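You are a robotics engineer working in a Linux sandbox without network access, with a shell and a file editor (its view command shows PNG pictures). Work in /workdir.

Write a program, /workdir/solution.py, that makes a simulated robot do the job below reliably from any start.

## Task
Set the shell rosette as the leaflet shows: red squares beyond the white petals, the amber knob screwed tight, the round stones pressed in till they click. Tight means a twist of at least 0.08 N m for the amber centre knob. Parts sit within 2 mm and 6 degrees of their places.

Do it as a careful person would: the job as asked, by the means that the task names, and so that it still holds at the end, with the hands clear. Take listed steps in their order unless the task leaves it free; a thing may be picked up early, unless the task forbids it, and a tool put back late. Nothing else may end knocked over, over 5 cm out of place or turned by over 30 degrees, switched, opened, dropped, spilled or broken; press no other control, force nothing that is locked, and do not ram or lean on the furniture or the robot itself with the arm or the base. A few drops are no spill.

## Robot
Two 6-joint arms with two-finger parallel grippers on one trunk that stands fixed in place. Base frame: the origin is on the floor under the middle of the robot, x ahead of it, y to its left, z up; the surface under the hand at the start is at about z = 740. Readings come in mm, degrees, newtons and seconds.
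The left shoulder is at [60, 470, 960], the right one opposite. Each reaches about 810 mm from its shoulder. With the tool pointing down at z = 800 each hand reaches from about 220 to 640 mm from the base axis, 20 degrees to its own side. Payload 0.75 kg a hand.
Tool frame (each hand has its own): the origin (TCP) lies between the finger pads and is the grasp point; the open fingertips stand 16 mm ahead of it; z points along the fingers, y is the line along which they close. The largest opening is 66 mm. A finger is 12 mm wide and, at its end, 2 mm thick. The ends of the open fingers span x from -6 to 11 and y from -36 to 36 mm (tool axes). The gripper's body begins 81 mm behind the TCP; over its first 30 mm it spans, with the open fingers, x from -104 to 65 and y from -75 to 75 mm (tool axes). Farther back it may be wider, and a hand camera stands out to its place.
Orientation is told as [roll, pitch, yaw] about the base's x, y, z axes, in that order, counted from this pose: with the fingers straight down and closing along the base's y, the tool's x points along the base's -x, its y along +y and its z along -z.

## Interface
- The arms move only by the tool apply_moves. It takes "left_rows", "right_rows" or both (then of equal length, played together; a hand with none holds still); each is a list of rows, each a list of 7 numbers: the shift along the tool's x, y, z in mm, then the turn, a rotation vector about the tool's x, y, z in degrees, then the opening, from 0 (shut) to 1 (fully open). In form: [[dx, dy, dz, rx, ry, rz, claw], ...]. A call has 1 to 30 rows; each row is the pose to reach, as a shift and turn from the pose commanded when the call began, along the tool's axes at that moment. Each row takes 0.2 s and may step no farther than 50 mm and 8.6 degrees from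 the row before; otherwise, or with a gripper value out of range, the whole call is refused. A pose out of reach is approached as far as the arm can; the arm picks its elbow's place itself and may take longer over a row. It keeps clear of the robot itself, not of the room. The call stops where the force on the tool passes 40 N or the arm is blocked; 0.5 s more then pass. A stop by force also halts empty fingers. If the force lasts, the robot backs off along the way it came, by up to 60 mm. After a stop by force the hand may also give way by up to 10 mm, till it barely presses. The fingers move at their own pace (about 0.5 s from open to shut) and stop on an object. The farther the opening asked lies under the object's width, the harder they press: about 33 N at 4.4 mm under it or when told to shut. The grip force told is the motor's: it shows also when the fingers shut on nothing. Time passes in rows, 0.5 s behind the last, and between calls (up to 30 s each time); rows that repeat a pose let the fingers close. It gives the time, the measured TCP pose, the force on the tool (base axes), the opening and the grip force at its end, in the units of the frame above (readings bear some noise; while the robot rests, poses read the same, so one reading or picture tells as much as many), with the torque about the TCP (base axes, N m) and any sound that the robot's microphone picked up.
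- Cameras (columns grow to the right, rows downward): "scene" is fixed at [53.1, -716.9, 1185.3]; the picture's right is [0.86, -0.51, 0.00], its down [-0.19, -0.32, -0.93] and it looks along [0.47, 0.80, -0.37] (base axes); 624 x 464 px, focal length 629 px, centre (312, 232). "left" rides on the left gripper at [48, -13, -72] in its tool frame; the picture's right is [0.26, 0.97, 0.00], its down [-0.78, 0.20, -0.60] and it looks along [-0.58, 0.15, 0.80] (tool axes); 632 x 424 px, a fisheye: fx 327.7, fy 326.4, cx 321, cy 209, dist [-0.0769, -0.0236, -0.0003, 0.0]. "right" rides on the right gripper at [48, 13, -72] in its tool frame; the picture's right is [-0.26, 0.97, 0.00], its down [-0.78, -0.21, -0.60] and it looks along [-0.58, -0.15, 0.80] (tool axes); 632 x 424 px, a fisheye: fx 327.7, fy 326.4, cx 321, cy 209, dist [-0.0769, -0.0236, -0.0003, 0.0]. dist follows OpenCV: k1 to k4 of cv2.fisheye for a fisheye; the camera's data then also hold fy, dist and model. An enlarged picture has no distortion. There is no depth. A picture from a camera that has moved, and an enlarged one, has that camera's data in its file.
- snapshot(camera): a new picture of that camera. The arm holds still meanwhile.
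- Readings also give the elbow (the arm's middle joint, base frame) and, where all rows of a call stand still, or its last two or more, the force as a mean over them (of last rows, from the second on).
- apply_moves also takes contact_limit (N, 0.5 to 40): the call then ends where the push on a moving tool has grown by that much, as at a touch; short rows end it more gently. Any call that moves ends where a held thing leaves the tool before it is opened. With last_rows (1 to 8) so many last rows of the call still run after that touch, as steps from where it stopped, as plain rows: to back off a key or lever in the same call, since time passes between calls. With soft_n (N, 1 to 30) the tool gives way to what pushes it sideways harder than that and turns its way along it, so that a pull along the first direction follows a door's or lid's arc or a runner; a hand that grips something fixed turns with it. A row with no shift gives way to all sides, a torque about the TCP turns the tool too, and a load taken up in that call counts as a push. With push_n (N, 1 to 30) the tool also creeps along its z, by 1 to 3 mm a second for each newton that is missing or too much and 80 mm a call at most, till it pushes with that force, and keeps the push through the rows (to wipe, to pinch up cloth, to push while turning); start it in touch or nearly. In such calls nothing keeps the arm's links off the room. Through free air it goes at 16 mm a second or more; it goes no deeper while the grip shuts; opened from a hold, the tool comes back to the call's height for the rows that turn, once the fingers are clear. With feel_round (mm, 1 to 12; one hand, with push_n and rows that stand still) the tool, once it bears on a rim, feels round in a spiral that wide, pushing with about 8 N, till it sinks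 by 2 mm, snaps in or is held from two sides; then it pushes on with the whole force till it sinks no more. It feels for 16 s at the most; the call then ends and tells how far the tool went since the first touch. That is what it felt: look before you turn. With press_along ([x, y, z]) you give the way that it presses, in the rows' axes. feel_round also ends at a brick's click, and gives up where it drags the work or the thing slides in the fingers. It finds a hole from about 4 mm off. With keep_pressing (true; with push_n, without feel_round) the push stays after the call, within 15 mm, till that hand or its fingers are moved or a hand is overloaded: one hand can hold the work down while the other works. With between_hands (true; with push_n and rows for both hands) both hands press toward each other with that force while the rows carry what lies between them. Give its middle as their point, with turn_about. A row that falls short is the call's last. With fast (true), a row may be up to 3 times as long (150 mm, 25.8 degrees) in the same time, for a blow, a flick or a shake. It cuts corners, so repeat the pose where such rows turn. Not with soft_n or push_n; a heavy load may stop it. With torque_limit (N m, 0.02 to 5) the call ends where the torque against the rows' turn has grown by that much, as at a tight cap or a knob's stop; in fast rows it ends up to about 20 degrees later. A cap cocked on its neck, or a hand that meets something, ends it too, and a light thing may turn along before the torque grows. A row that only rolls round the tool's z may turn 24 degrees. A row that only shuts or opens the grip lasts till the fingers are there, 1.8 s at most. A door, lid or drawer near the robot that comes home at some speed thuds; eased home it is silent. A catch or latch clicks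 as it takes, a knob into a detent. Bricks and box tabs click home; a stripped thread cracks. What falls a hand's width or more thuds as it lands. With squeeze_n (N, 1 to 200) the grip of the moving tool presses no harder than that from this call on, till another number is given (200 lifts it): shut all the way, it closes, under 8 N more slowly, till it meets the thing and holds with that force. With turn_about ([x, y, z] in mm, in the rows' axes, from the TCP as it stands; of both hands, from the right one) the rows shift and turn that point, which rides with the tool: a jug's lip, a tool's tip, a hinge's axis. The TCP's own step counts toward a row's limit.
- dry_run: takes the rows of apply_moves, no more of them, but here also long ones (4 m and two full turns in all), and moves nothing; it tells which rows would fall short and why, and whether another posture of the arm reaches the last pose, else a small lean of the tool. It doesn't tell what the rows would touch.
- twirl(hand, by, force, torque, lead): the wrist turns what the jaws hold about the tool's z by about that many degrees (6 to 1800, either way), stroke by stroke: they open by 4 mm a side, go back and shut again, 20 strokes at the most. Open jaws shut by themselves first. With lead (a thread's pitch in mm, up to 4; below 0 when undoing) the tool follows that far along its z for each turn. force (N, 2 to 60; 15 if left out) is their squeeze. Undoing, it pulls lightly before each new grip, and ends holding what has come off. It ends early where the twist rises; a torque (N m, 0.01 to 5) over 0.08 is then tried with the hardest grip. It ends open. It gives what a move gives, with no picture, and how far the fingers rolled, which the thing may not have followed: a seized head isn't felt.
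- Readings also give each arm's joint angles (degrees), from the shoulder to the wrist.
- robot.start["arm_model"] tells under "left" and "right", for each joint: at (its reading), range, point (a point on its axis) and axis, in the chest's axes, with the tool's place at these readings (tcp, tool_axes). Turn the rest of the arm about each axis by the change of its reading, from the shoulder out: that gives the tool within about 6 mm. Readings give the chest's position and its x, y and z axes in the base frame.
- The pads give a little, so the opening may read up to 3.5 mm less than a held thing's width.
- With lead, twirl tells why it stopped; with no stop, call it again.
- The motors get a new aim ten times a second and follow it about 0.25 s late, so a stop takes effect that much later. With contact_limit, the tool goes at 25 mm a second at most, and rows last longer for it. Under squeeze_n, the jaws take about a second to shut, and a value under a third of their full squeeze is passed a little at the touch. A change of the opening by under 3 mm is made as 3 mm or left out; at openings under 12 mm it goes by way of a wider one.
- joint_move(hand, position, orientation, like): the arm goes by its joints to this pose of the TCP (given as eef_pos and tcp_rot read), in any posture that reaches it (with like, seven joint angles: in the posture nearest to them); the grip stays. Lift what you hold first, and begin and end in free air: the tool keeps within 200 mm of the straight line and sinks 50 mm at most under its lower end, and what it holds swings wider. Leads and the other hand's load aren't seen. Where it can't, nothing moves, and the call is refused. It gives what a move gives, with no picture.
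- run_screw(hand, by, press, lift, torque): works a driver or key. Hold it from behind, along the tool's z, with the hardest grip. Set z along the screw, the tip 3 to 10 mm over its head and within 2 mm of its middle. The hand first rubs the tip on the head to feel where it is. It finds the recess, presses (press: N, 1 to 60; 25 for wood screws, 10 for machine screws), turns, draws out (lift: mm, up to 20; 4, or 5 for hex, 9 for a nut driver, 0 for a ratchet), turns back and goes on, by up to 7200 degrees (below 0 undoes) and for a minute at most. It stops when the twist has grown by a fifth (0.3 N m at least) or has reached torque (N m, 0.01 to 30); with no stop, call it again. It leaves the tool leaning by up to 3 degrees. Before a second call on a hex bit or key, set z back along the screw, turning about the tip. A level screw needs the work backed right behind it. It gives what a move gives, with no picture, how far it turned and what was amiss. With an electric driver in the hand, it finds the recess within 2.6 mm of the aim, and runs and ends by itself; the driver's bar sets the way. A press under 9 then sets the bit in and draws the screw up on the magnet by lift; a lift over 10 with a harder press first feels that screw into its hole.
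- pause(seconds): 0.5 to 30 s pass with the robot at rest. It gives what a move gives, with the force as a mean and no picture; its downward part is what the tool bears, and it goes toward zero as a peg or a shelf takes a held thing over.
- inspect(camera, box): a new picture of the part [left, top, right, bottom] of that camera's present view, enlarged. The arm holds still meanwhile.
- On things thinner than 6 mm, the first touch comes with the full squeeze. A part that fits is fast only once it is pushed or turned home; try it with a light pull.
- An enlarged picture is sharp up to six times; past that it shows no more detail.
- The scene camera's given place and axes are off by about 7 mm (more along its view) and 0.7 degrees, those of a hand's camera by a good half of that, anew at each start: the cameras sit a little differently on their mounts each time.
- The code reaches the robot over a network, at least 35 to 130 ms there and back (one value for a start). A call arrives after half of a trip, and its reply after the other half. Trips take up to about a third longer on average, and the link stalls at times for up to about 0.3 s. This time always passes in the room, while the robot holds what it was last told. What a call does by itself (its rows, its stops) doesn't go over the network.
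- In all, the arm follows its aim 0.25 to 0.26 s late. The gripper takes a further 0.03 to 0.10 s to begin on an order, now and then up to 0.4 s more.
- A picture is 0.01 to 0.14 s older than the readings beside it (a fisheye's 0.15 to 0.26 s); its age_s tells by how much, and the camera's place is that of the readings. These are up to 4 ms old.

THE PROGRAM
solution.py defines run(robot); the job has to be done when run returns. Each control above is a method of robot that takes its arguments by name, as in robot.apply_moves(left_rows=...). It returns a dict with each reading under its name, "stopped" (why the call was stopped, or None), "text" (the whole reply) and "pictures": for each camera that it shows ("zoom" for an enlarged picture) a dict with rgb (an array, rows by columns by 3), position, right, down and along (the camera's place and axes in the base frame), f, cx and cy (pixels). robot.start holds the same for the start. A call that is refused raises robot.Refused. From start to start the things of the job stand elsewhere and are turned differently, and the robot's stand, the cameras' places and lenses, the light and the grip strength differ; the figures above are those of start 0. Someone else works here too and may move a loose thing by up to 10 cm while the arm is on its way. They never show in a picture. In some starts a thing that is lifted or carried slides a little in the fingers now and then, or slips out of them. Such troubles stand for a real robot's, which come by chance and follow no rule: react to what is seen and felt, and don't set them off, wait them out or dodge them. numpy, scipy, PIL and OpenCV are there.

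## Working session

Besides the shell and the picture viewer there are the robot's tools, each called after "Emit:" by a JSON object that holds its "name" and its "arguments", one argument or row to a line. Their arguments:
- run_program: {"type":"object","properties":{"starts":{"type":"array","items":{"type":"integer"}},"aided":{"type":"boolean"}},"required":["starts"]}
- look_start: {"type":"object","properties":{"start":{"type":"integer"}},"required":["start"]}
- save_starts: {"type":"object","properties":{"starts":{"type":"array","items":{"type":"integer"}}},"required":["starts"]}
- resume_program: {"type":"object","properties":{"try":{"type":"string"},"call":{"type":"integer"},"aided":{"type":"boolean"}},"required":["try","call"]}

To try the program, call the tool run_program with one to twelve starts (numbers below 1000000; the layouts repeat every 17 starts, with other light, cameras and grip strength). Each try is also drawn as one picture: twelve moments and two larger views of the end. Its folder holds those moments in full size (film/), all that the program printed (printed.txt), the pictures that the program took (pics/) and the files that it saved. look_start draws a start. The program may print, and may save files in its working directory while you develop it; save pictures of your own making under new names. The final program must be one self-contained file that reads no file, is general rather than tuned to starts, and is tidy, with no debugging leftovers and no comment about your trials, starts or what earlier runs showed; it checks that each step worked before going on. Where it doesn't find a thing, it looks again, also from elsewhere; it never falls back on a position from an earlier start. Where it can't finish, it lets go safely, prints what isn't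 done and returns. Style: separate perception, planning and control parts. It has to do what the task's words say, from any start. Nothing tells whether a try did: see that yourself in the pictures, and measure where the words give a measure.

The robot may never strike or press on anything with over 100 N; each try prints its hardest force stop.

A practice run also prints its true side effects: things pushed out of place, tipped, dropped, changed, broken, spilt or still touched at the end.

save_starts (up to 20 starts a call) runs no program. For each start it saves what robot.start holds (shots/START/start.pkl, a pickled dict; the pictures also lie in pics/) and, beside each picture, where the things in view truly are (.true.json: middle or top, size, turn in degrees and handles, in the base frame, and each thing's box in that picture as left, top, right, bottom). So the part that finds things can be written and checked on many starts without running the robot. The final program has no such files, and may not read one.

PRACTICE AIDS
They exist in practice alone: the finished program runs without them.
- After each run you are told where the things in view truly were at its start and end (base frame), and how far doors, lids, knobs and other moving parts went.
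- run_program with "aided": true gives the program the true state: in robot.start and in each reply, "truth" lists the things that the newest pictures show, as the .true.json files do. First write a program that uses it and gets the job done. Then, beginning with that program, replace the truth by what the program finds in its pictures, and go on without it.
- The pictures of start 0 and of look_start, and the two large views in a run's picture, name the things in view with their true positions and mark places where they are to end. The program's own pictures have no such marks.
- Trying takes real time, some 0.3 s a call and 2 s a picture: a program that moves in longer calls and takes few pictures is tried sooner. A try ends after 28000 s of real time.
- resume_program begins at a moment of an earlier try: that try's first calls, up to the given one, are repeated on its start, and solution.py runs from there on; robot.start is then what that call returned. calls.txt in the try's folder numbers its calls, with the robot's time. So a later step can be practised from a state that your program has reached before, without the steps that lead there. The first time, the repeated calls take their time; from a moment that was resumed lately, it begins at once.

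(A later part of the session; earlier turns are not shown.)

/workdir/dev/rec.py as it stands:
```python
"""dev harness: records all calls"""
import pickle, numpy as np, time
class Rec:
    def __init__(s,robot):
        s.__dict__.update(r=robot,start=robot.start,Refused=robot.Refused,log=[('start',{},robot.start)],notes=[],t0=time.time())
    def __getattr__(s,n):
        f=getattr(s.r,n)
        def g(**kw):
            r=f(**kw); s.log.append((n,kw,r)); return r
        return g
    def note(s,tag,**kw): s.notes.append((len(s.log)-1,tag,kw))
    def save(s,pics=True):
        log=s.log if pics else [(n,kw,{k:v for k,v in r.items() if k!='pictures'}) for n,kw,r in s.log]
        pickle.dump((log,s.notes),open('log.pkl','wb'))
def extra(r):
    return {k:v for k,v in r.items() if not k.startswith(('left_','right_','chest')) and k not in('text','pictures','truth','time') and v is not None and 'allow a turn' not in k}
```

```bash
cd /workdir; cat src/f_control.py src/g_scout.py
```

```text
from e_planning import *
# ======================================================================================
# Control: one arm with its hand and camera
# ======================================================================================


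class Link:
    """The robot and its newest readings."""

    def __init__(self, robot):
        self.robot, self.state = robot, robot.start

    def call(self, name, **arguments):
        reply = getattr(self.robot, name)(**arguments)
        if "left_eef_pos" in reply:
            self.state = reply
        return reply


class Arm:
    """Moves to true poses: it undoes the joints' reading errors and leads them by their friction."""

    def __init__(self, link, name):
        start = link.robot.start
        self.link, self.name, self.side = link, name, 1 if name == "left" else -1
        self.kinematics = Kinematics(start["arm_model"][name], np.array(start["chest position"]))
        self.lens = start["pictures"][name]
        axes = np.array([self.lens[key] for key in ("right", "down", "along")]).T
        left, _, right = np.linalg.svd(axes)
        self.mount = inv(self.reading()) @ frame(left @ right, self.lens["position"])
        self.errors, self.mat, self.finger_edges = np.zeros(15), None, np.zeros((2, 0, 3))
        self.opening = FULL_GAP
        self.sense, self.trim = np.ones(6), np.zeros((2, 6))
        self.aim, self.synced = self.read() + self.lead(self.read(), 0), False

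    def value(self, key):
        return self.link.state[f"{self.name}_{key}"]

    def gap(self):
        return self.value("finger_gap")

    def reading(self):
        roll, pitch, yaw = self.value("tcp_rot")
        return frame(about(2, yaw) @ about(1, pitch) @ about(0, roll) @ DOWN, self.value("eef_pos"))

    def read(self):
        return self.kinematics.joints(self.reading())

    @property
    def eye(self):
        return nudged(self.mount, self.errors[6:12])

    def joints(self):
        return self.read() + self.errors[:6]

    def pose_at(self, joints):
        return shifted(self.kinematics.pose(joints), self.errors[12:])

    def joints_for(self, pose):
        return self.kinematics.joints(shifted(pose, -self.errors[12:]))

    def pose(self):
        return self.pose_at(self.joints())

    def lead(self, joints, sense):
        """How far the aim has to stand off for the joints to arrive here, moving in that sense."""
        reach = norm((self.kinematics.links(joints)[1] - self.kinematics.shoulder)[:2])
        rising = np.array([0.14, np.interp(reach, [300, 600], [0, -0.42]), 0.07, 0.1, 0.1, 0.12])
        falling = np.array([-0.12, np.interp(reach, [150, 600], [-0.9, -3.1]), -0.65, -0.15, -0.22, -0.06])
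        rising, falling = rising + self.trim[1], falling + self.trim[0]
        return (rising + falling + sense * (rising - falling)) / 2

    def sync(self):
        """Tells the motors an absolute aim, so that it is known again. Only in free air."""
        self.aim = self.read() + self.lead(self.read(), 0)
        pose = self.kinematics.pose(self.aim)
        m = pose[:3, :3] @ DOWN
        angles = np.degrees([np.arctan2(m[2, 1], m[2, 2]), -np.arcsin(m[2, 0]), np.arctan2(m[1, 0], m[0, 0])])
        self.link.call("joint_move", hand=self.name, position=pose[:3, 3].tolist(),
                       orientation=angles.tolist(), like=self.value("joint angles"))
        self.synced = True

    def send(self, aims, **options):
        """Plays a list of joint aims, one row each; False when the robot stopped short."""
        poses = self.kinematics.pose(np.array(aims))
        while len(poses):
            steps = inv(self.kinematics.pose(self.aim)) @ poses[:30]
            rows = np.array([np.r_[step[:3, 3], rotvec(step), self.opening / FULL_GAP] for step in steps])
            rows = rows[:np.argmax(np.r_[norm(rows[:, 3:6]) > 120, True])]
            reply = self.link.call("apply_moves", **{self.name + "_rows": rows.tolist()}, **options)
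            if reply["stopped"]:
                self.lose_aim()
                return False
            self.aim, poses = self.kinematics.joints(poses[len(rows) - 1]), poses[len(rows):]
        return True

    def lose_aim(self):
        self.aim, self.synced = self.read() + self.lead(self.read(), 0), False

    def follow(self, path, pace=40.0, rest=1, free=True, **options):
        """Goes through a list of true joint places, in rows of at most pace mm.

        A move that ends in free air teaches the arm how far its lead was off.
        """
        aims, here = [self.aim], self.joints()
        for goal in path:
            change = goal - here
            self.sense = np.where(np.abs(change) > 0.02, np.sign(change), self.sense)
            first, last = aims[-1], goal - self.errors[:6] + self.lead(goal, self.sense)
            probe = self.kinematics.pose(np.linspace(first, last, 9))
            moves = np.array([offset(a, b) for a, b in zip(probe, probe[1:])])
            count = np.ceil(8 * max(norm(moves[:, :3]).max() / pace, norm(moves[:, 3:]).max() / 8, 0.01))
            aims += list(np.linspace(first, last, int(count) + 1)[1:])
            here = goal
        done = self.send(aims[1:] + aims[-1:] * rest, **options)
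        if done and free:
            self.trim[(self.sense > 0) * 1, range(6)] += np.clip(here - self.joints(), -0.4, 0.4)
            self.trim = np.clip(self.trim, -1.2, 1.2)
        return done

    def glide(self, goal, pace=10.0, **options):
        """Goes to a pose along a straight line."""
        start = self.pose()
        change = offset(start, goal)
        count = int(np.ceil(max(norm(change[:3]) / pace, norm(change[3:]) / 6, 0.01)))
        path = [self.joints_for(nudged(start, change * k / count)) for k in range(1, count + 1)]
        return self.follow(path, **options)

    def miss(self, goal):
        """Where the fingertips are, counted from where a pose would have them."""
        return put(self.pose(), TIP) - put(goal, TIP)

    def settle(self, goal, tolerance=0.4, tries=5):
        """Corrects the aim, in free air, till the fingertips are at the goal."""
        for _ in range(tries):
            if norm(self.miss(goal)) < tolerance or not self.follow([self.joints_for(goal)]):
                break
        return norm(self.miss(goal))

    def grip(self, opening, **options):
        self.opening = opening
        return self.send([self.aim] * 4, **options)

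    def lens_pixels(self, points):
        """Places of base frame points in the hand camera's fisheye picture."""
        local = put(inv(self.pose() @ self.eye), points)
        radius = norm(local[..., :2]) + 1e-9
        angle = np.minimum(np.arctan2(radius, local[..., 2]), 1.3)
        bent = angle * np.polyval(np.r_[self.lens["dist"][::-1], 1], angle ** 2)
        scale = np.array([self.lens["f"], self.lens["fy"]])
        return [self.lens["cx"], self.lens["cy"]] + scale * local[..., :2] * (bent / radius)[..., None]

    def look(self, points=None, margin=10):
        """An enlarged picture that holds the given points, or the camera's widest plain view."""
        height, width = self.lens["rgb"].shape[:2]
        low, high = np.array([width - height, 0]) / 2, np.array([width + height, 2 * height]) / 2
        if points is not None:
            pixels = self.lens_pixels(points)
            side = np.clip(np.ptp(pixels, axis=0).max() + 2 * margin, 100, height)
            low = np.clip((pixels.min(0) + pixels.max(0) - side) / 2, [70, 0], [width - 70 - side, height - side])
            high = low + side
        box = [int(round(v)) for v in (*low, *high)]
        return View(self.link.call("inspect", camera=self.name, box=box)["pictures"]["zoom"], self)
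from f_control import *
# ======================================================================================
# Looking about: moves made for the sake of a picture
# ======================================================================================


class GiveUp(Exception):
    """The job can't be carried on."""


class Scout:
    """Carries the hand cameras about and keeps the picture of the bench up to date."""

    def __init__(self, arms, bench):
        self.arms, self.bench = arms, bench
        self.active = None

    def travel(self, arm, joints, margin=25, load=np.zeros((0, 3)), pace=40):
        """Takes an arm to a posture, after the other one has made room."""
        if self.active is not arm:
            if self.active is not None:
                self.park(self.active)
            self.active = arm
        for _ in range(3):
            points = np.vstack([hand_points(max(arm.gap(), arm.opening)), load])
            if not arm.synced and self.bench.room(arm.pose(), points) > 10:
                arm.sync()
            if arm.follow(route(self.bench, arm, joints, points, margin), pace):
                return True
            if len(load):
                return False
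            arm.glide(shifted(arm.pose(), 25 * EZ))
            pace /= 2
        return False

    def park(self, arm):
        self.active = arm
        home = frame(tool_axes(-10 * arm.side), [290, 480 * arm.side, 930])
        self.travel(arm, arm.joints_for(home), 50)
        self.active = None

    def face(self, arm, target, distances, margin, wish, least_steep=0.5):
        """Goes to the best viewpoint on a target; wish(joints, lines) adds to their costs."""
        joints, lines, costs = viewpoints(self.bench, arm, target, distances, margin, least_steep)
        if not len(joints):
            return False
        arm.opening = FULL_GAP
        return self.travel(arm, joints[np.argmin(costs + wish(joints, lines))], min(margin, 60))

    def sight_plaque(self, arm, sure):
        """A picture of the plaque from where the arm is, and its pose in that camera (or None)."""
        guess = self.bench.plaque
        scales = (1,) if sure else (0.9, 0.95, 1, 1.05, 1.1)
        if sure:
            view = arm.look(put(guess, RIM), 20)
            local = trace_plaque(view, inv(view.pose) @ guess)
            if local is not None:
                return view, local
        view = arm.look()
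        for reach in (40, 140):
            local = search_plaque(view, inv(view.pose) @ guess, reach, range(-30, 30, 3), scales)
            if local is not None:
                rough = view.pose @ local
                close = arm.look(put(rough, RIM), 25)
                local = search_plaque(close, inv(close.pose) @ rough, 15, (-2, 0, 2), (0.97, 1, 1.03))
                local = None if local is None else trace_plaque(close, local)
                if local is not None and angle_between((close.pose @ local)[:3, 2], EZ) < 12:
                    return close, local
        return view, None

    def calibrate_arms(self):
        """Looks at the plaque from many sides with each arm, and fits the arms' errors to that."""
        sightings, views = [], []
        for arm in self.arms:
            arm.sync()
            self.park(arm)
        for arm in self.arms:
            visited, own = [], []
            while len(own) < 10 and len(visited) < 20:
                def wish(joints, lines):
                    novelty = np.min([norm((joints - q) * [3, 2, 2, 1.5, 1.5, 0.6]) for q in visited or [999]], 0)
                    return -novelty / 15 if own else 8 * lines[:, 2] - np.minimum(novelty, 80) / 15
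                distances, margin = ([170, 220], 50) if own else ([280], 90)
                self.face(arm, self.bench.plaque[:3, 3], distances, margin, wish, 0.65)
                visited.append(arm.joints())
                view, local = self.sight_plaque(arm, len(own) >= 2)
                if local is not None:
                    own.append(view)
                    sightings.append((arm, view.read, local))
                    calibrate(self.arms, sightings)
                    view.refresh()
                    self.bench.plaque = flat_pose(view.pose @ local, RIM_Z)
            if len(own) < 5:
                raise GiveUp(f"the {arm.name} hand's camera doesn't find the plaque")
            for view in own:
                view.refresh()
            arm.mat = mat_colour(own, self.bench.plaque)
            edges = []
            self.face(arm, self.bench.plaque[:3, 3] + [-90, 140 * arm.side, -25], [170], 40, lambda q, lines: lines[:, 2])
            for gap in (12, 40, FULL_GAP):
                arm.grip(gap)
                edges.append(finger_edges(arm.look(put(arm.pose(), [[0, y * (gap / 2 + 8), 5] for y in (-1, 1)]))))
            arm.finger_edges = [np.vstack(values) for values in zip(*edges)]
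            misfit = calibrate(self.arms, sightings)
            views += own + self.sweep(arm)
        for view in views:
            view.refresh()
        self.bench.plaque = flat_pose(own[-1].pose @ sightings[-1][2], RIM_Z)
        return views, misfit

    def sweep(self, arm, spots=((-170, 50), (-130, 240), (40, 280)), height=270):
        """Wide pictures of the arm's own half of the bench."""
        views = []
        for x, y in spots:
            target = np.r_[self.bench.plaque[:2, 3] + [x, y * arm.side], MAT_Z]
            if self.face(arm, target, [height], 70, lambda joints, lines: 6 * lines[:, 2]):
                views.append(arm.look())
        return views

    def survey(self):
        """Calibrates the arms, and finds the mat, the leaflet and the parts."""
        views, misfit = self.calibrate_arms()
        places, tints = chart(views)
        bench = self.bench
        bench.mat, bench.mat_half = find_mat(places, tints, bench.plaque)
        bench.leaflet, bench.leaflet_half = find_leaflet(places, tints, bench.mat, bench.mat_half)
        self.take_stock([view for view in views if view.focal < 300])
        return misfit

    def take_stock(self, views):
        """Lists anew the loose parts that these pictures show."""
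        bench, groups = self.bench, []
        for colour, place, worth in sorted((s for view in views for s in spot_parts(view)), key=lambda s: -s[2]):
            if bench.off_leaflet(place) < 0 or bench.off_mat(place) > 160 or bench.off_plaque(place) < 0:
                continue
            group = next((g for g in groups if g[0].colour == colour and norm(g[0].place - place) < 22), None)
            if group is None:
                groups.append([Part(colour, place), worth])
            else:
                group[1] += worth
        bench.parts = [part for part in bench.parts if part.seat is not None]
        for part, _ in sorted(groups, key=lambda group: -group[1]):
            if sum(other.colour == part.colour for other in bench.parts) < len(seats(part.colour)):
                bench.parts.append(part)

    def covers(self, view, held=None):
        """The bodies, in a camera's frame, that stand over the rims: set parts, and a held one."""
        bodies = [put(part.pose, part.shape.corners) for part in self.bench.parts if part.seat is not None]
        bodies = [np.c_[body[:, :2], np.maximum(body[:, 2], RIM_Z)] for body in bodies]
        return [put(inv(view.pose), body) for body in bodies + ([] if held is None else [held])]

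    def trace_rims(self, view, held=None):
        """The plaque's pose as one picture has it, or None; the bench is brought up to date."""
        guess = inv(view.pose) @ self.bench.plaque
        local = trace_plaque(view, guess, self.covers(view, held))
        if local is None:
            guess = search_plaque(view, guess, 16, range(-12, 13, 3), (1,))
            local = None if guess is None else trace_plaque(view, guess, self.covers(view, held))
        if local is None or angle_between((view.pose @ local)[:3, 2], EZ) > 4:
            return None
        self.bench.move_plaque(flat_pose(view.pose @ local, RIM_Z))
        return view.pose @ local

    def nearest_arm(self, place):
        return min(self.arms, key=lambda arm: norm(place - arm.kinematics.shoulder) - 60 * (arm is self.active))

    def measure(self, part):
        """Finds out from close by how a loose part lies; False if it isn't to be seen there."""
        bench, arm = self.bench, self.nearest_arm(part.place)
        part.pose, views, used = None, [], []

        def wish(joints, lines):
            slant = np.abs(angle_between(lines, -EZ) - 38) / 6
            novelty = np.min([angle_between(lines, line) for line in used] or [90], 0)
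            before = np.array([part.place - share * lines for share in (25, 45, 70)])
            clear = np.minimum(bench.off_ground(before), bench.off_parts(before, part)).min(0)
            return slant - np.minimum(novelty, 60) / 12 + 3 * (clear < 8)

        for _ in range(4):
            if not self.face(arm, part.place, [135, 170], 14, wish):
                break
            views.insert(0, arm.look(part.place + CUBE * (part.shape.radius + 4), 4))
            used.append(unit(part.place - views[0].pose[:3, 3]))
            patch = colour_patch(views[0], part.colour, part.place, 35)
            if patch is None:
                views = []
                if len(used) > 1:
                    break
                continue
            pose, share, lead = locate_part(views[:3], part.colour, part.place, bench.levels(part.place))
            if share < 0.45:
                part.place = views[0].on_level(patch.mean(0), part.place[2])
                views = views[:int(share > 0.3)]
                continue
            part.place = put(pose, part.shape.middle)
            if len(views) > 2 or lead > 0.12 and (len(views) > 1 or part.shape.lean(pose) < 4):
                part.lies_at(pose)
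                return True
        return False
```

```bash
cd /workdir; cat src/h_hands.py; cat dev/harness.py
```

```text
from g_scout import *
# ======================================================================================
# Handling: picking, putting down, seating, screwing, pressing and dragging
# ======================================================================================


class Setback(Exception):
    """A step didn't work out; the bench has to be looked at again."""


class Hands:
    """Carries out single moves, and checks each of them."""

    HOVER = 24.0

    def __init__(self, scout):
        self.scout, self.bench = scout, scout.bench

    def hover(self, arm, tool, load=np.zeros((0, 3))):
        """Goes to a place just above a tool pose."""
        if not self.scout.travel(arm, arm.joints_for(shifted(tool, self.HOVER * EZ)), 16, load):
            raise Setback("the arm was stopped on its way")

    def pick(self, part, move):
        arm = move.arm
        arm.opening = FULL_GAP
        self.hover(arm, part.pose @ move.grasp)
        view = arm.look(part.place + CUBE * part.shape.radius, 4)
        pose, share = refit_part(view, part.colour, part.pose, np.diag([0.02, 0.02, 0.3, 4, 4, 0.02]))
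        trace("pick refit", offset(part.pose, pose), share)
        if share < 0.4 or part.shape.apart(part.pose, pose) > 6:
            raise Setback("a part isn't where it was seen")
        if part.shape.folds > 4:
            pose = frame(part.pose[:3, :3], pose[:3, 3])
        part.lies_at(pose)
        tool = pose @ move.grasp
        arm.grip(min(move.width + SPARE, FULL_GAP))
        arm.glide(shifted(tool, 10 * EZ))
        trace("above", arm.miss(shifted(tool, 10 * EZ)))
        arm.settle(shifted(tool, 10 * EZ), 1.0)
        arm.glide(tool, 4)
        trace("at", arm.miss(tool))
        arm.settle(tool, 0.6, 2)
        trace("settled", arm.miss(tool))
        arm.grip(0)
        trace("shut", arm.gap(), move.width, arm.value("grasp_force"), arm.miss(tool))
        move.grasp, part.held = inv(pose) @ arm.pose(), True
        arm.glide(shifted(tool, self.HOVER * EZ), 6)
        trace("lifted", arm.gap())

    def look_at_load(self, part, move, points=np.zeros((0, 3))):
        """A picture of the held part; its place in the fingers is brought up to date."""
        arm = move.arm
        guess = arm.pose() @ inv(move.grasp)
        view = arm.look(np.vstack([put(guess, part.shape.corners), points]), 12)
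        axes = np.kron(np.eye(2), view.tool[:3, :3])
        pose, share = refit_part(view, part.colour, guess, axes @ np.diag([0.02, 0.5, 0.15, 2, 0.02, 1]) @ axes.T)
        if part.shape.folds > 4:
            pose = pose @ frame(about(2, rotvec(inv(pose) @ guess)[2]))
        trace("in hand", axes.T @ offset(guess, pose), share)
        move.grasp = inv(pose) @ view.tool
        return view, pose, share

    def put_down(self, part, move):
        arm = move.arm
        self.hover(arm, move.drop, put(inv(move.grasp), part.shape.corners[::5]))
        self.look_at_load(part, move)
        lowest = put(move.drop @ inv(move.grasp), part.shape.corners)[:, 2].min()
        tool = shifted(move.drop, (MAT_Z + 0.3 - lowest) * EZ)
        arm.glide(tool, 5, free=False)
        trace("down", arm.miss(tool))
        self.let_go(part, move, SPARE)

    def let_go(self, part, move, spare):
        arm = move.arm
        part.lies_at(arm.pose() @ inv(move.grasp))
        arm.grip(min(move.width + spare, FULL_GAP))
        part.held = False
        arm.glide(shifted(arm.pose(), self.HOVER * EZ), 6)

    def aim_at_seat(self, part, move):
        """Hovers with the part over its seat; gives the tool's pose for having it in there."""
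        arm, bench = move.arm, self.bench
        self.hover(arm, bench.plaque @ move.seat @ move.grasp, put(inv(move.grasp), part.shape.corners[::5]))
        view, pose, share = self.look_at_load(part, move, put(bench.plaque @ move.seat, CUBE * [42, 42, 0]))
        before = bench.plaque
        plaque = self.scout.trace_rims(view, put(pose, part.shape.corners))
        if plaque is None:
            raise Setback("the plaque isn't where it was seen")
        trace("plaque", offset(before, plaque))
        return frame((bench.plaque @ move.seat)[:3, :3], (plaque @ move.seat)[:3, 3]) @ move.grasp

    def insert(self, part, move, clear=7.0):
        arm = move.arm
        tool = self.aim_at_seat(part, move)
        arm.glide(shifted(tool, clear * EZ), 6)
        trace("over", arm.miss(shifted(tool, clear * EZ)))
        arm.settle(shifted(tool, clear * EZ))
        trace("settled", arm.miss(shifted(tool, clear * EZ)))
        arm.glide(shifted(tool, -1 * EZ), 1.5, free=False)
        trace("inserted", arm.miss(tool), arm.value("ft_force"))
        return tool

    def check_seat(self, arm, part, seat):
        """How far a part is off its seat, from a picture taken where the arm is."""
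        view = arm.look(put(self.bench.plaque @ seat, CUBE * [42, 42, 8]), 4)
        plaque = self.scout.trace_rims(view, put(self.bench.plaque @ seat, part.shape.corners))
        if plaque is None:
            raise Setback("the plaque isn't where it was seen")
        goal = plaque @ seat
        pose, share = refit_part(view, part.colour, goal, np.diag([0.3, 0.3, 0.1, 0.05, 0.05, 0.05]), goal[2, 3] + 6.5)
        trace("seat", offset(goal, pose), share, part.shape.apart(goal, pose))
"""dev harness: tracing, checkpoints and resuming"""
import sys,builtins,os,copy; sys.path[:0]=['/workdir/src','/workdir/dev']
from rec import *
np.set_printoptions(precision=1,suppress=True,linewidth=170)
CUR={}
def fmt(x):
    if isinstance(x,(float,np.floating)): return f'{x:.2f}'
    if isinstance(x,(list,np.ndarray)):
        try: return '['+' '.join(f'{v:.1f}' for v in np.ravel(x))+']'
        except Exception: return str(x)
    return str(x)
def trace(*a):
    r=CUR.get('robot'); line=f"{r.base+len(r.log)-1:4d} "+' '.join(fmt(x) for x in a)
    with open('trace.txt','a') as f: f.write(line+'\n')
    r.note('trace',line=line)
builtins.trace=trace
def wrap(robot,base=0):
    r=Rec(robot); r.base=base; CUR['robot']=r; return r
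def checkpoint(scout,**more):
    r=CUR['robot']; n=r.base+len(r.log)-1
    arms=[{k:v for k,v in a.__dict__.items() if k not in('link','kinematics','lens')} for a in scout.arms]
    b={k:v for k,v in scout.bench.__dict__.items() if k!='parts'}; parts=[{k:v for k,v in p.__dict__.items() if k!='shape'} for p in scout.bench.parts]
    st={k:v for k,v in scout.arms[0].link.state.items() if k!='pictures'}
    pickle.dump(dict(n=n,arms=arms,bench=b,parts=parts,active=scout.arms.index(scout.active) if scout.active else None,state=st,start=CUR.get('start',r.start),more=more),open(f'ck_{n}.pkl','wb'))
    trace('checkpoint')
def restore(robot,path,M):
    """M: namespace with Link, Arm, Bench, Scout, Part"""
    c=pickle.load(open(path,'rb')); r=wrap(robot,c['n']); r.start=CUR['start']=c['start']; r.log[0]=('start',{},c['start'])
    link=M['Link'](r); arms=[M['Arm'](link,h) for h in ('left','right')]; bench=M['Bench'](); S=M['Scout'](arms,bench)
    link.state=robot.start if 'left_eef_pos' in robot.start else c['state']
    for a,d in zip(arms,c['arms']): a.__dict__.update(d)
    bench.__dict__.update(c['bench'])
    for d in c['parts']: p=M['Part'](d['colour'],d['place']); p.__dict__.update(d); bench.parts.append(p)
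    S.active=None if c['active'] is None else arms[c['active']]
    print('resumed; drift',np.abs(np.array(link.state['left_eef_pos']+link.state['right_eef_pos'])-np.array(c['state']['left_eef_pos']+c['state']['right_eef_pos'])).max())
    r.note('cal',errors=[a.errors for a in arms],mat=[a.mat for a in arms],plaque=bench.plaque)
    return r,S,c['more']
```

```bash
cd /workdir; cat src/e_planning.py
```

```text
from d_parts import *
# ======================================================================================
# Planning: the bench, free room, routes and viewpoints
# ======================================================================================


class Part:
    """A part on the bench: roughly placed at first, with a full pose once it is measured."""

    def __init__(self, colour, place):
        self.colour, self.shape = colour, SHAPES[colour]
        self.place, self.pose, self.seat = np.array(place), None, None
        self.held, self.tries = False, 0

    def lies_at(self, pose):
        self.pose, self.place = pose, put(pose, self.shape.middle)


class Bench:
    """All that is known about the things on the table."""

    STAND_FRONT, STAND_TOP = 165.0, 845.0

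    def __init__(self):
        self.plaque = frame(place=[520, 30, RIM_Z])
        self.mat, self.mat_half = frame(place=[480, 30, MAT_Z]), np.array([200.0, 400.0])
        self.leaflet, self.leaflet_half = frame(place=[630, 30, TABLE_Z]), 500.0
        self.parts = []

    def move_plaque(self, pose):
        self.plaque = pose
        for part in self.parts:
            if part.seat is not None:
                part.lies_at(pose @ part.seat)

    def levels(self, place):
        """The heights that a part near this place may rest on."""
        edge = self.off_mat(place)
        return [MAT_Z] * int(edge < 20) + [TABLE_Z] * int(edge > -20) + [RIM_Z - RIM_HEIGHT] * int(self.off_plaque(place) < 10)

    def off_mat(self, points):
        return (np.abs(put(inv(self.mat), points)[..., :2]) - self.mat_half).max(-1)

    def off_plaque(self, points):
        return norm(points[..., :2] - self.plaque[:2, 3]) - PLAQUE_RADIUS

    def off_leaflet(self, points):
        local, slope = put(inv(self.leaflet), points), np.radians(LEAFLET_SLOPE)
        front = local[..., 2] * np.cos(slope) - local[..., 0] * np.sin(slope)
        return np.maximum(front, np.maximum(np.abs(local[..., 1]) - self.leaflet_half, local[..., 2] - LEAFLET_HEIGHT))

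    def off_ground(self, points):
        """Distance of points from the table, the mat and the plaque."""
        z = points[..., 2]
        return np.minimum(z - TABLE_Z, np.minimum(np.maximum(z - MAT_Z, self.off_mat(points)),
                                                  np.maximum(z - RIM_Z, self.off_plaque(points))))

    def off_furniture(self, points):
        stand = np.maximum(points[..., 0] - self.STAND_FRONT, points[..., 2] - self.STAND_TOP)
        return np.minimum(stand, self.off_leaflet(points))

    def off_parts(self, points, but=None):
        """Distance of points from the parts; those well above them all count as far."""
        distance = np.full(points.shape[:-1], 999.0)
        low = points[..., 2] < RIM_Z + 70
        near, least = points[low], distance[low]
        for part in self.parts:
            if part is not but and not part.held:
                rough = norm(near - part.place) - part.shape.radius
                close = rough < 10
                if part.pose is not None and close.any():
                    rough[close] = part.shape.distance(put(inv(part.pose), near[close]))
                least = np.minimum(least, rough)
        distance[low] = least
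        return distance

    def room(self, tools, points, but=None, margins=0):
        """For each tool pose, how far the given points of the hand stay from everything."""
        placed = points @ np.swapaxes(tools[..., :3, :3], -1, -2) + tools[..., None, :3, 3]
        around = np.minimum(self.off_ground(placed), self.off_furniture(placed) - 8)
        return (np.minimum(around, self.off_parts(placed, but)) - margins).min(-1)


def tool_axes(yaw, tilt=0, lean=0):
    return about(2, yaw) @ DOWN @ about(1, tilt) @ about(0, lean)


def strain(arm, joints):
    """What a posture costs: it is endless out of reach, and grows near the limits."""
    slack = arm.kinematics.slack(joints)
    cost = 2 * np.exp(-slack / 4) + (joints[..., 3] / 70) ** 2 + (joints[..., 5] / 200) ** 2
    return np.where(slack > 0, cost + 2 * np.exp((12 - joints[..., 4]) / 8), np.inf)


def route(bench, arm, goal, points, margin):
    """Joint places from where the arm is to the goal, raised wherever the hand needs more room."""
    start = arm.joints()
    count = int(np.clip(np.abs((goal - start) * [3, 3, 2, 1, 1, 0.6]).max() / 5, 2, 40)) + 1
    level = arm.pose_at(np.linspace(start, goal, count))
    room = bench.room(level, points)
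    lifts = np.zeros(count)
    need = min(margin, max(room[0], room[-1]) + 0.5 * np.ptp(level[:, :3, 3], axis=0).max())
    for _ in range(30):
        tight = room < need - 0.5
        if not tight.any():
            break
        lifts[tight] += 6
        room[tight] = bench.room(shifted(level[tight], lifts[tight, None] * EZ), points)
    lifts = ndimage.maximum_filter1d(lifts, 3)
    path = arm.joints_for(shifted(level, lifts[:, None] * EZ))
    return list(path[int(lifts[0] == 0):]) + [goal] * int(lifts[-1] > 0)


def viewpoints(bench, arm, target, distances, margin, least_steep):
    """Postures that put a target above the fingertips in the picture: joints, sight lines, costs."""
    yaw, tilt, lean, distance = grid(np.arange(-180, 180, 20), np.arange(-45, 31, 15), [-25, 0, 25], distances)
    axes, sight = tool_axes(yaw, tilt, lean), arm.eye[:3, :3] @ about(0, 16)[:, 2]
    tools = frame(axes, target - (axes @ (arm.eye[:3, 3] + distance[:, None] * sight)[..., None])[..., 0])
    joints, lines = arm.joints_for(tools), axes @ sight
    costs = strain(arm, joints)
    good = (costs < 3) & (-lines[:, 2] > least_steep)
    good[good] = bench.room(tools[good], hand_points(FULL_GAP)) > margin
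    travel = norm((joints - arm.joints()) * [1, 1, 1, 1, 1, 0.7])
    return joints[good], lines[good], (0.3 * costs + travel / 150)[good]


# ======================================================================================
# Planning: grasps, and chains of them that bring a part to a seat
# ======================================================================================


class Grasps:
    """The ways to hold one kind of part: tool poses in its frame, widths and costs.

    Seating grasps come from above and keep the fingertips over the rims. The others go all round
    the part; they serve to carry it about and to turn it over. For a part that lies askew, given
    its pose, there are rough grasps instead.
    """

    def __init__(self, shape, askew=None):
        if askew is None:
            rows = [(0, pitch, True) for pitch in ([0] if shape is KNOB else range(-30, 31, 10))]
            rows += itertools.product([0, 77, 103] if shape is PETAL else [0], range(-180, 180, 10), [False])
            table = [self.grasp(shape, *row, flip) for row in rows for flip in (0, 180)]
        else:
            rows = itertools.product(range(0, 360, 15), range(-30, 31, 15), (4, 1, -2))
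            table = [self.rough_grasp(shape, askew, *row) for row in rows]
        self.tools, self.widths, self.costs, self.seating = (np.array(values) for values in zip(*table))

    @staticmethod
    def rough_grasp(shape, pose, yaw, tilt, depth):
        """A grasp with level fingers across a part that lies askew."""
        axes = pose[:3, :3].T @ tool_axes(yaw, tilt)
        extent = (shape.corners - shape.middle) @ axes[:, 1]
        spot = shape.middle + axes[:, 1] * (extent.max() + extent.min()) / 2 - depth * pose[2, :3]
        cost = np.ptp(extent) / 3 + (tilt / 30) ** 2 - depth / 4
        return frame(axes, spot - axes @ TIP), np.ceil(np.ptp(extent)), cost, False

    @staticmethod
    def grasp(shape, turn, pitch, seating, flip):
        axes = about(2, turn) @ about(1, pitch) @ about(2, flip) @ DOWN
        extent = shape.corners @ axes[:, 1]
        touches = np.array([shape.corners[np.abs(extent - end) < 0.01].mean(0) for end in (extent.min(), extent.max())])
        anchor, spot = TIP.copy(), np.r_[touches.mean(0)[:2], shape.waist]
        if not seating:
            spot += axes[:, 2] * (0.28 * shape.waist + np.ptp(touches @ axes[:, 2]) / 2)
        elif shape is KNOB:
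            anchor[0], spot[2] = 0, RIM_HEIGHT + 2
        else:
            aside = np.clip(-7 * axes[2, 0], -2.5, 2.5) * (shape is not SQUARE)
            anchor[0] += aside
            spot[2] = RIM_HEIGHT + (5 - abs(aside)) * abs(axes[2, 0])
        cost = (pitch / 28) ** 2 if seating else 0.3 + (turn > 0)
        return frame(axes, spot - axes @ anchor), round(np.ptp(extent), 1), cost, seating


GRASPS = {shape: Grasps(shape) for shape in (PETAL, ROUND, SQUARE, KNOB)}
SPARE, MAT_HOLD, STATION_REACH = 10.0, 90.0, 578.0


def grasp_costs(bench, arm, part, tools, widths, least_room=0.8, most_lean=5):
    """What it costs to have the opened fingers round a part at these tool poses; endless if it can't be."""
    lean = np.degrees(np.arcsin(np.abs(tools[..., 2, 1])))
    costs, widths = np.full(lean.shape, np.inf), np.broadcast_to(widths, lean.shape)
    good = (lean < most_lean) & (tools[..., 2, 2] < -0.67)
    costs[good] = strain(arm, arm.joints_for(tools[good])) + (lean[good] / 14) ** 2
    for width in np.unique(widths):
        good = (costs < 6) & (widths == width)
        points = hand_points(width + SPARE)
        room = bench.room(tools[good], points, part, 0.05 * (TIP[2] - points[:, 2]))
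        costs[good] += np.where(room > least_room, 0.7 * np.exp(np.minimum(least_room - room, 0) / 1.5), np.inf)
    return np.where(costs < 6, costs, np.inf)


def free_spots(bench, part, swept, count=22):
    """Well spread places on the mat where a part could be put down, off the plaque's coming way."""
    x, y = grid(*(np.arange(28 - half, half - 27, 12) for half in bench.mat_half))
    spots = put(bench.mat, np.c_[x, y, 0 * x])
    room = np.minimum(bench.off_parts(spots + 8 * EZ, part), swept_distance(bench, swept, spots) - 8)
    room = np.minimum(room - part.shape.radius, bench.off_furniture(spots) - 70)
    chosen = []
    while len(chosen) < count and room.max() > 8:
        chosen.append(spots[np.argmax(np.where(room > 8, np.minimum(room, 40) - spots[:, 0] / 25, -np.inf))])
        room[norm(spots - chosen[-1]) < 40] = 0
    return np.array(chosen).reshape(-1, 3)


def swept_distance(bench, shift, points):
    """Distance of points from all that the plaque passes over when it is shifted."""
    away = (points - bench.plaque[:3, 3])[..., :2]
    share = np.clip((away * shift[..., :2]).sum(-1) / (norm(shift) ** 2 + 1e-9), 0, 1)
    return norm(away - share[..., None] * shift[..., :2]) - PLAQUE_RADIUS


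def eased(shape, rest, grasp):
    """The tool's pose for putting a part down in one of its ways of resting, and what that costs.

    Where the hand would have to lie too low, the part is let go a little tipped and falls the rest.
    """
    tool = rest @ grasp
    tilt = np.degrees(np.arctan2(tool[2, 0], -tool[2, 2]))
    tipping = np.clip(tilt, -41, 34) - tilt
    if abs(tipping) > (22 if rest[2, 2] > 0.9 else 16):
        return tool, np.inf
    return shape.resting(rot(tipping * tool[:3, 1]) @ rest[:3, :3]) @ grasp, abs(tipping) / 25


class Move:
    """One pick and place: the arm, the tool's pose in the part's frame, and where the part goes."""

    def __init__(self, arm, grasp, width):
        self.arm, self.grasp, self.width = arm, grasp, width
        self.seat = self.drop = None


def plan_move(bench, arms, part, free_seats, swept=np.zeros(3), roughly=False):
    """The first move of the cheapest chain that brings a part to one of some seats, or None.

    The part may be put down on the mat on its way: to turn it over, or to pass it to the other
    hand. Without seats, it is only taken to a free spot.
    """
    shape = part.shape
    grasps = Grasps(shape, part.pose) if roughly else GRASPS[shape]
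    twins = shape.twins[:1] if roughly else shape.twins

    def costs(tools, spare=0, **limits):
        return np.array([grasp_costs(bench, arm, part, tools, grasps.widths + spare, **limits) for arm in arms])

    picks = costs((part.pose @ twins)[:, None] @ grasps.tools, most_lean=22) + grasps.costs
    if not np.isfinite(picks).any():
        return None
    ends = (np.reshape(free_seats, (-1, 1, 4, 4)) @ twins).reshape(-1, 4, 4)
    seatings = costs((bench.plaque @ ends)[:, None] @ grasps.tools, -4, least_room=-2) + np.where(grasps.seating, 0, np.inf)
    finish = held = seatings.min(1, initial=np.inf)
    if (picks.min(1) + finish).min() > 4.5:
        spots = free_spots(bench, part, swept)
        rests = shape.resting(part.pose[:3, :3])[None] if roughly else shape.rests
        yaws = np.arange(0, 360, 30)
        places = frame(about(2, yaws), spots[:, None, None])[..., None, :, :]
        easings = [[eased(shape, rest, grasp) for grasp in grasps.tools] for rest in rests]
        drop_tools, tippings = (np.array([[entry[k] for entry in row] for row in easings])[:, None] for k in (0, 1))
        drop_tools = places @ drop_tools
        drops = costs(drop_tools) + tippings + norm(spots - part.place)[:, None, None, None] / 400
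        if len(ends):
            repicks = np.where(tippings > 0, np.inf, drops) + grasps.costs + 3
            for _ in range(4):
                lying = (repicks + held[:, None, None, None]).min((0, -1))
                for shift in range(0, len(yaws), max(1, len(yaws) // shape.folds)):
                    lying[:, :2] = np.minimum(lying[:, :2], np.roll(lying[:, :2], shift, -1))
                totals = drops + lying[..., None]
                held = np.minimum(finish, totals.min((1, 2, 3), initial=np.inf))
        else:
            totals, held = drops, drops.min((1, 2, 3), initial=np.inf)
    chains = picks + held[:, None]
    hand, twin, way = np.unravel_index(chains.argmin(), chains.shape)
    if not np.isfinite(chains.min()):
        return None
    move = Move(arms[hand], twins[twin] @ grasps.tools[way], grasps.widths[way])
    if finish[hand, way] <= held[hand, way]:
        move.seat = ends[seatings[hand, :, way].argmin()] @ inv(twins[twin])
    else:
        options = totals[hand, ..., way]
        move.drop = drop_tools[..., way, :, :][np.unravel_index(options.argmin(), options.shape)]
    return move


def plan_station(bench, arms, parts):
    """The shift of the plaque that brings it into one arm's easy reach for the given parts."""
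    x, y = grid(np.arange(-200, 101, 8), np.arange(-280, 281, 8))
    shifts = np.c_[x, y, 0 * x]
    places, length = bench.plaque[:3, 3] + shifts, norm(shifts)
    costs = np.where(length > 0, 1.2 + length / 120, 0)
    for part in bench.parts:
        if part.seat is None:
            costs += 1.3 * (swept_distance(bench, shifts, part.place) < part.shape.radius + 4) * (length > 0)
    costs[(bench.off_mat(places) > -MAT_HOLD) & (length > 0)] = np.inf
    costs[(bench.off_leaflet(places) < PLAQUE_RADIUS + 25) & (length > 0)] = np.inf
    options = []
    for arm in arms:
        passed = sum(norm((part.place - arm.kinematics.shoulder)[:2]) > 650 for part in parts)
        reach = norm((places - arm.kinematics.shoulder)[:, :2]) + 6 * (length > 0)
        options.append(costs + 1.3 * passed + np.maximum(reach - STATION_REACH, 0))
    return shifts[np.min(options, 0).argmin()]


def plan_drag(bench, arms, shift, knob):
    """The arm and the tool's pose for dragging the plaque by its knob, or else by its stud; or None."""
    heights, width = ([10, 13, 15], 28) if knob else ([2.5], 6)
    yaw, tilt, height = grid(np.arange(0, 360, 7.5), np.arange(-40, 41, 5), heights)
    axes = tool_axes(yaw, tilt)
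    anchors = TIP + np.clip(-7 * axes[:, 2, :1], -2.5, 2.5) * EX
    tools = frame(axes, bench.plaque[:3, 3] + (height[:, None] - RIM_HEIGHT) * EZ - (axes @ anchors[..., None])[..., 0])
    costs, start = np.array([(tilt / 30) ** 2 + height / 10] * len(arms)), bench.plaque
    for share in (0, 0.5, 1):
        bench.move_plaque(shifted(start, share * shift))
        costs += [grasp_costs(bench, arm, knob, shifted(tools, share * shift), width - 3 * bool(knob),
                              0.5 if knob else -4.2) / 2 for arm in arms]
    bench.move_plaque(start)
    hand, best = np.unravel_index(costs.argmin(), costs.shape)
    return Move(arms[hand], inv(start) @ tools[best], width) if np.isfinite(costs.min()) else None
```

```bash
cd /workdir; cat src/c_plaque.py
```

```text
from b_models import *
# ======================================================================================
# Perception: pictures, the plaque, and the calibration of the arms against it
# ======================================================================================


def sample(image, pixels):
    """The image's values at an array of pixel places."""
    places = pixels.reshape(-1, pixels.shape[-2], 2).astype(np.float32)
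    values = cv2.remap(image, places, None, cv2.INTER_LINEAR, borderMode=cv2.BORDER_REPLICATE)
    return values.reshape(pixels.shape[:-1] + image.shape[2:])


def tint(rgb, mat):
    """Red and blue against green, and brightness, all as logarithms relative to the mat's colour."""
    level = np.log((rgb + 10) / (mat + 10))
    return level[..., 0] - level[..., 1], level[..., 2] - level[..., 1], level[..., 1]


class View:
    """An undistorted picture from a hand camera, with the arm's readings at that moment."""

    def __init__(self, picture, arm):
        self.rgb = picture["rgb"].astype(np.float32)
        self.focal, self.centre = picture["f"], np.array([picture["cx"], picture["cy"]])
        self.size = np.array(self.rgb.shape[1::-1])
        self.arm, self.read, self.gap = arm, arm.read(), arm.gap()
        self.refresh()

    def refresh(self):
        """Takes over what is now known of the arm: its errors, and the mat's colour in its camera."""
        arm = self.arm
        self.tool = arm.pose_at(self.read + arm.errors[:6])
        self.pose = self.tool @ arm.eye
        self.fingers = self.mask(put(inv(arm.eye), (piece + EY * self.gap / 2) * [1, side, 1])
                                 for side in (-1, 1) for piece in FINGER_PIECES)
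        self.mat = arm.mat
        if self.mat is not None:
            colours = self.rgb[::8, ::8].reshape(-1, 3)
            red, blue, light = tint(colours, self.mat)
            plain = (np.hypot(red, blue) < 0.06) & (np.abs(light) < 0.5)
            if plain.mean() > 0.1:
                self.mat = np.median(colours[plain], 0)

    def mask(self, bodies):
        """What convex bodies, given by their corners in the camera's frame, cover of the picture."""
        mask = np.zeros(self.rgb.shape[:2], np.uint8)
        for corners in bodies:
            cv2.fillConvexPoly(mask, cv2.convexHull(np.clip(self.pixels(corners), -2e4, 2e4).astype(np.int32)), 255)
        return mask

    def behind_fingers(self, pixels):
        return sample(self.fingers, pixels) > 0

    def pixels(self, local):
        """Pixel places of points given in the camera's frame."""
        return self.centre + self.focal * local[..., :2] / np.maximum(local[..., 2:], 1e-3)

    def project(self, points):
        return self.pixels(put(inv(self.pose), points))

    def rays(self, pixels):
        local = np.concatenate([(pixels - self.centre) / self.focal, np.ones_like(pixels[..., :1])], -1)
        return unit(local @ self.pose[:3, :3].T)

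    def on_level(self, pixels, height):
        """Where the pixels' rays meet a level plane."""
        rays = self.rays(pixels)
        return self.pose[:3, 3] + rays * (height - self.pose[2, 3]) / np.minimum(rays[..., 2:], -1e-3)

    def shows(self, pixels, margin=2):
        return ((pixels > margin) & (pixels < self.size - 1 - margin)).all(-1)

    def colours_at(self, points):
        """The colours of base frame points; not a number where they aren't well seen."""
        local = put(inv(self.pose), points)
        pixels = self.pixels(local)
        seen = self.shows(pixels) & ~self.behind_fingers(pixels) & (local[..., 2] > 30)
        seen &= self.pose[2, 3] - points[..., 2] > 0.45 * norm(local)
        return np.where(seen[..., None], sample(self.rgb, pixels), np.nan)


def goldness(view):
    gold = np.clip(view.rgb[..., 1] - 0.5 * view.rgb[..., 2], 0, None) + 20
    return cv2.GaussianBlur(gold, (0, 0), 0.7)


def search_plaque(view, guess, reach, turns, scales):
    """Rough pose of the plaque in the camera's frame, by matching the rims' pattern near a guess."""
    span = np.arange(-110 - reach, 110 + reach, 0.5)
    x, y = np.meshgrid(span, span)
    pixels = view.pixels(put(guess, np.stack([x, y, 0 * x], -1)))
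    disc = cv2.getStructuringElement(cv2.MORPH_ELLIPSE, (15, 15))
    ridges = cv2.morphologyEx(sample(np.log(goldness(view)), pixels), cv2.MORPH_TOPHAT, disc)
    ridges = (np.clip(ridges, 0, 0.6) * view.shows(pixels) * ~view.behind_fingers(pixels)).astype(np.float32)
    ridges = cv2.resize(ridges, None, fx=0.5, fy=0.5, interpolation=cv2.INTER_AREA)
    ridges = cv2.GaussianBlur(ridges, (0, 0), 1.3) - cv2.GaussianBlur(ridges, (0, 0), 6)
    middle, best = RIM - 0.8 * RIM_NORMALS, (-np.inf, None)
    for turn, scale in itertools.product(turns, scales):
        pattern = scale * middle @ about(2, turn).T
        stencil = np.zeros((220, 220), np.float32)
        stencil[tuple(np.round(pattern[:, 1::-1] + 110).astype(int).T)] = 1
        _, score, _, place = cv2.minMaxLoc(cv2.matchTemplate(ridges, stencil, cv2.TM_CCORR))
        if score > best[0]:
            best = score, pattern + np.r_[np.array(place) - reach + 0.25, 0], turn, np.array(place) - reach
    local = put(guess, best[1])
    seen = view.shows(view.pixels(local)) & (local[:, 2] > 20)
    if seen.sum() < 30:
        return None
    camera, rays = inv(guess @ frame(about(2, best[2]), np.r_[best[3], 0])), unit(local[seen])

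    def misses(change):
        points = put(inv(nudged(camera, change)), middle[seen])
        return np.r_[np.cross(points, rays).ravel(), 2 * change[3:5]]

    return inv(nudged(camera, optimize.least_squares(misses, np.zeros(6)).x))


def edge_peaks(slopes, steps):
    """Place and height of the highest value in each row, and whether it lies inside the row."""
    rows, peak = np.arange(len(slopes)), slopes[:, 1:-1].argmax(1) + 1
    before, top, after = (slopes[rows, peak + k] for k in (-1, 0, 1))
    fine = np.clip(0.5 * (before - after) / np.minimum(before - 2 * top + after, -1e-6), -1, 1)
    return steps[peak] + fine * (steps[1] - steps[0]), top, (peak > 1) & (peak < len(steps) - 2)


def trace_plaque(view, guess, covers=(), ranges=(4, 3, 2.2, 1.6, 1.2, 1.0)):
    """Exact pose of the plaque in the camera's frame from the rims' edges, or None.

    Covers are the corners, in the camera's frame, of bodies that may hide some of the rims.
    """
    gold, camera, hidden = goldness(view), inv(guess), view.fingers | view.mask(covers)
    for reach in ranges:
        steps = np.linspace(-reach, reach, 41)
        pitch = steps[1] - steps[0]
        local = put(inv(camera), RIM[:, None] + RIM_NORMALS[:, None] * steps[:, None])
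        pixels = view.pixels(local)
        seen = view.shows(pixels).all(1) & (local[:, 0, 2] > 20) & ~sample(hidden, pixels[:, 10:31]).any(1)
        values = sample(gold, pixels)
        slopes = -ndimage.gaussian_filter1d(values, max(1, 0.25 / pitch), axis=1, order=1) / pitch
        place, height, inside = edge_peaks(slopes, steps)
        found = seen & inside & (height > 0.2 * values.mean(1))
        if found.sum() < 25:
            return None
        points, normals = RIM[found], RIM_NORMALS[found]
        rays = put(inv(camera), points + normals * place[found, None])

        def misses(change):
            moved = nudged(camera, change)
            turned = rays @ moved[:3, :3].T
            hits = moved[:3, 3] - turned * (moved[2, 3] / turned[:, 2:])
            return np.r_[((hits - points) * normals).sum(1), 0.01 * change]

        fit = optimize.least_squares(misses, np.zeros(6), loss="cauchy", f_scale=reach / 6, max_nfev=12)
        camera = nudged(camera, fit.x)
    agreeing = (np.abs(fit.fun[:-6]) < max(0.3, 0.6 * camera[2, 3] / view.focal)).sum()
    return inv(camera) if agreeing > max(60, 0.45 * seen.sum()) else None


def flat_pose(pose, height):
    """The pose laid level at a height."""
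    return frame(about(2, heading(pose[:3, 0])), np.r_[pose[:2, 3], height])


def calibrate(arms, sightings):
    """Fits each arm's joint errors, camera mount and stand; gives the median misfit.

    A sighting is an arm, its joint readings and the plaque's pose as its camera saw it. The plaque
    lies level, and sightings close in time agree about it unless it was moved between them. Edges
    of the fingertips, where an arm has seen them, tie its camera to its tool.
    """
    spread = np.r_[1.5, 0.5, 0.5, 4, 1.5, 3, 4, 4, 6, 0.5, 0.5, 0.5, 1, 1, 2]
    owners = np.array([arms.index(sighting[0]) for sighting in sightings])
    readings, seen = (np.array([sighting[k] for sighting in sightings]) for k in (1, 2))

    def misses(values):
        plaques, rows = np.zeros_like(seen), [0.3 * values / np.tile(spread, len(arms))]
        for k, (arm, errors) in enumerate(zip(arms, values.reshape(len(arms), -1))):
            eye, own = nudged(arm.mount, errors[6:12]), owners == k
            tools = shifted(arm.kinematics.pose(readings[own] + errors[:6]), errors[12:])
            plaques[own] = tools @ eye @ seen[own]
            points, normals = arm.finger_edges
            rows.append(0.6 * (put(inv(eye), points) * normals).sum(1))
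        rows += [plaques[:, 2, 3] - RIM_Z, 150 * plaques[:, :2, 2]]
        for lag in (1, 2, 3):
            rows.append((plaques[lag:] - plaques[:-lag])[:, :2, ::3] * [80, 0.5])
        return np.concatenate([row.ravel() for row in rows])

    values = np.concatenate([arm.errors for arm in arms])
    for softness in (6, 2, 0.6):
        values = optimize.least_squares(misses, values, loss="cauchy", f_scale=softness, max_nfev=15).x
    for arm, errors in zip(arms, values.reshape(len(arms), -1)):
        arm.errors = errors
    return np.median(np.abs(misses(values)[len(values):]))
```

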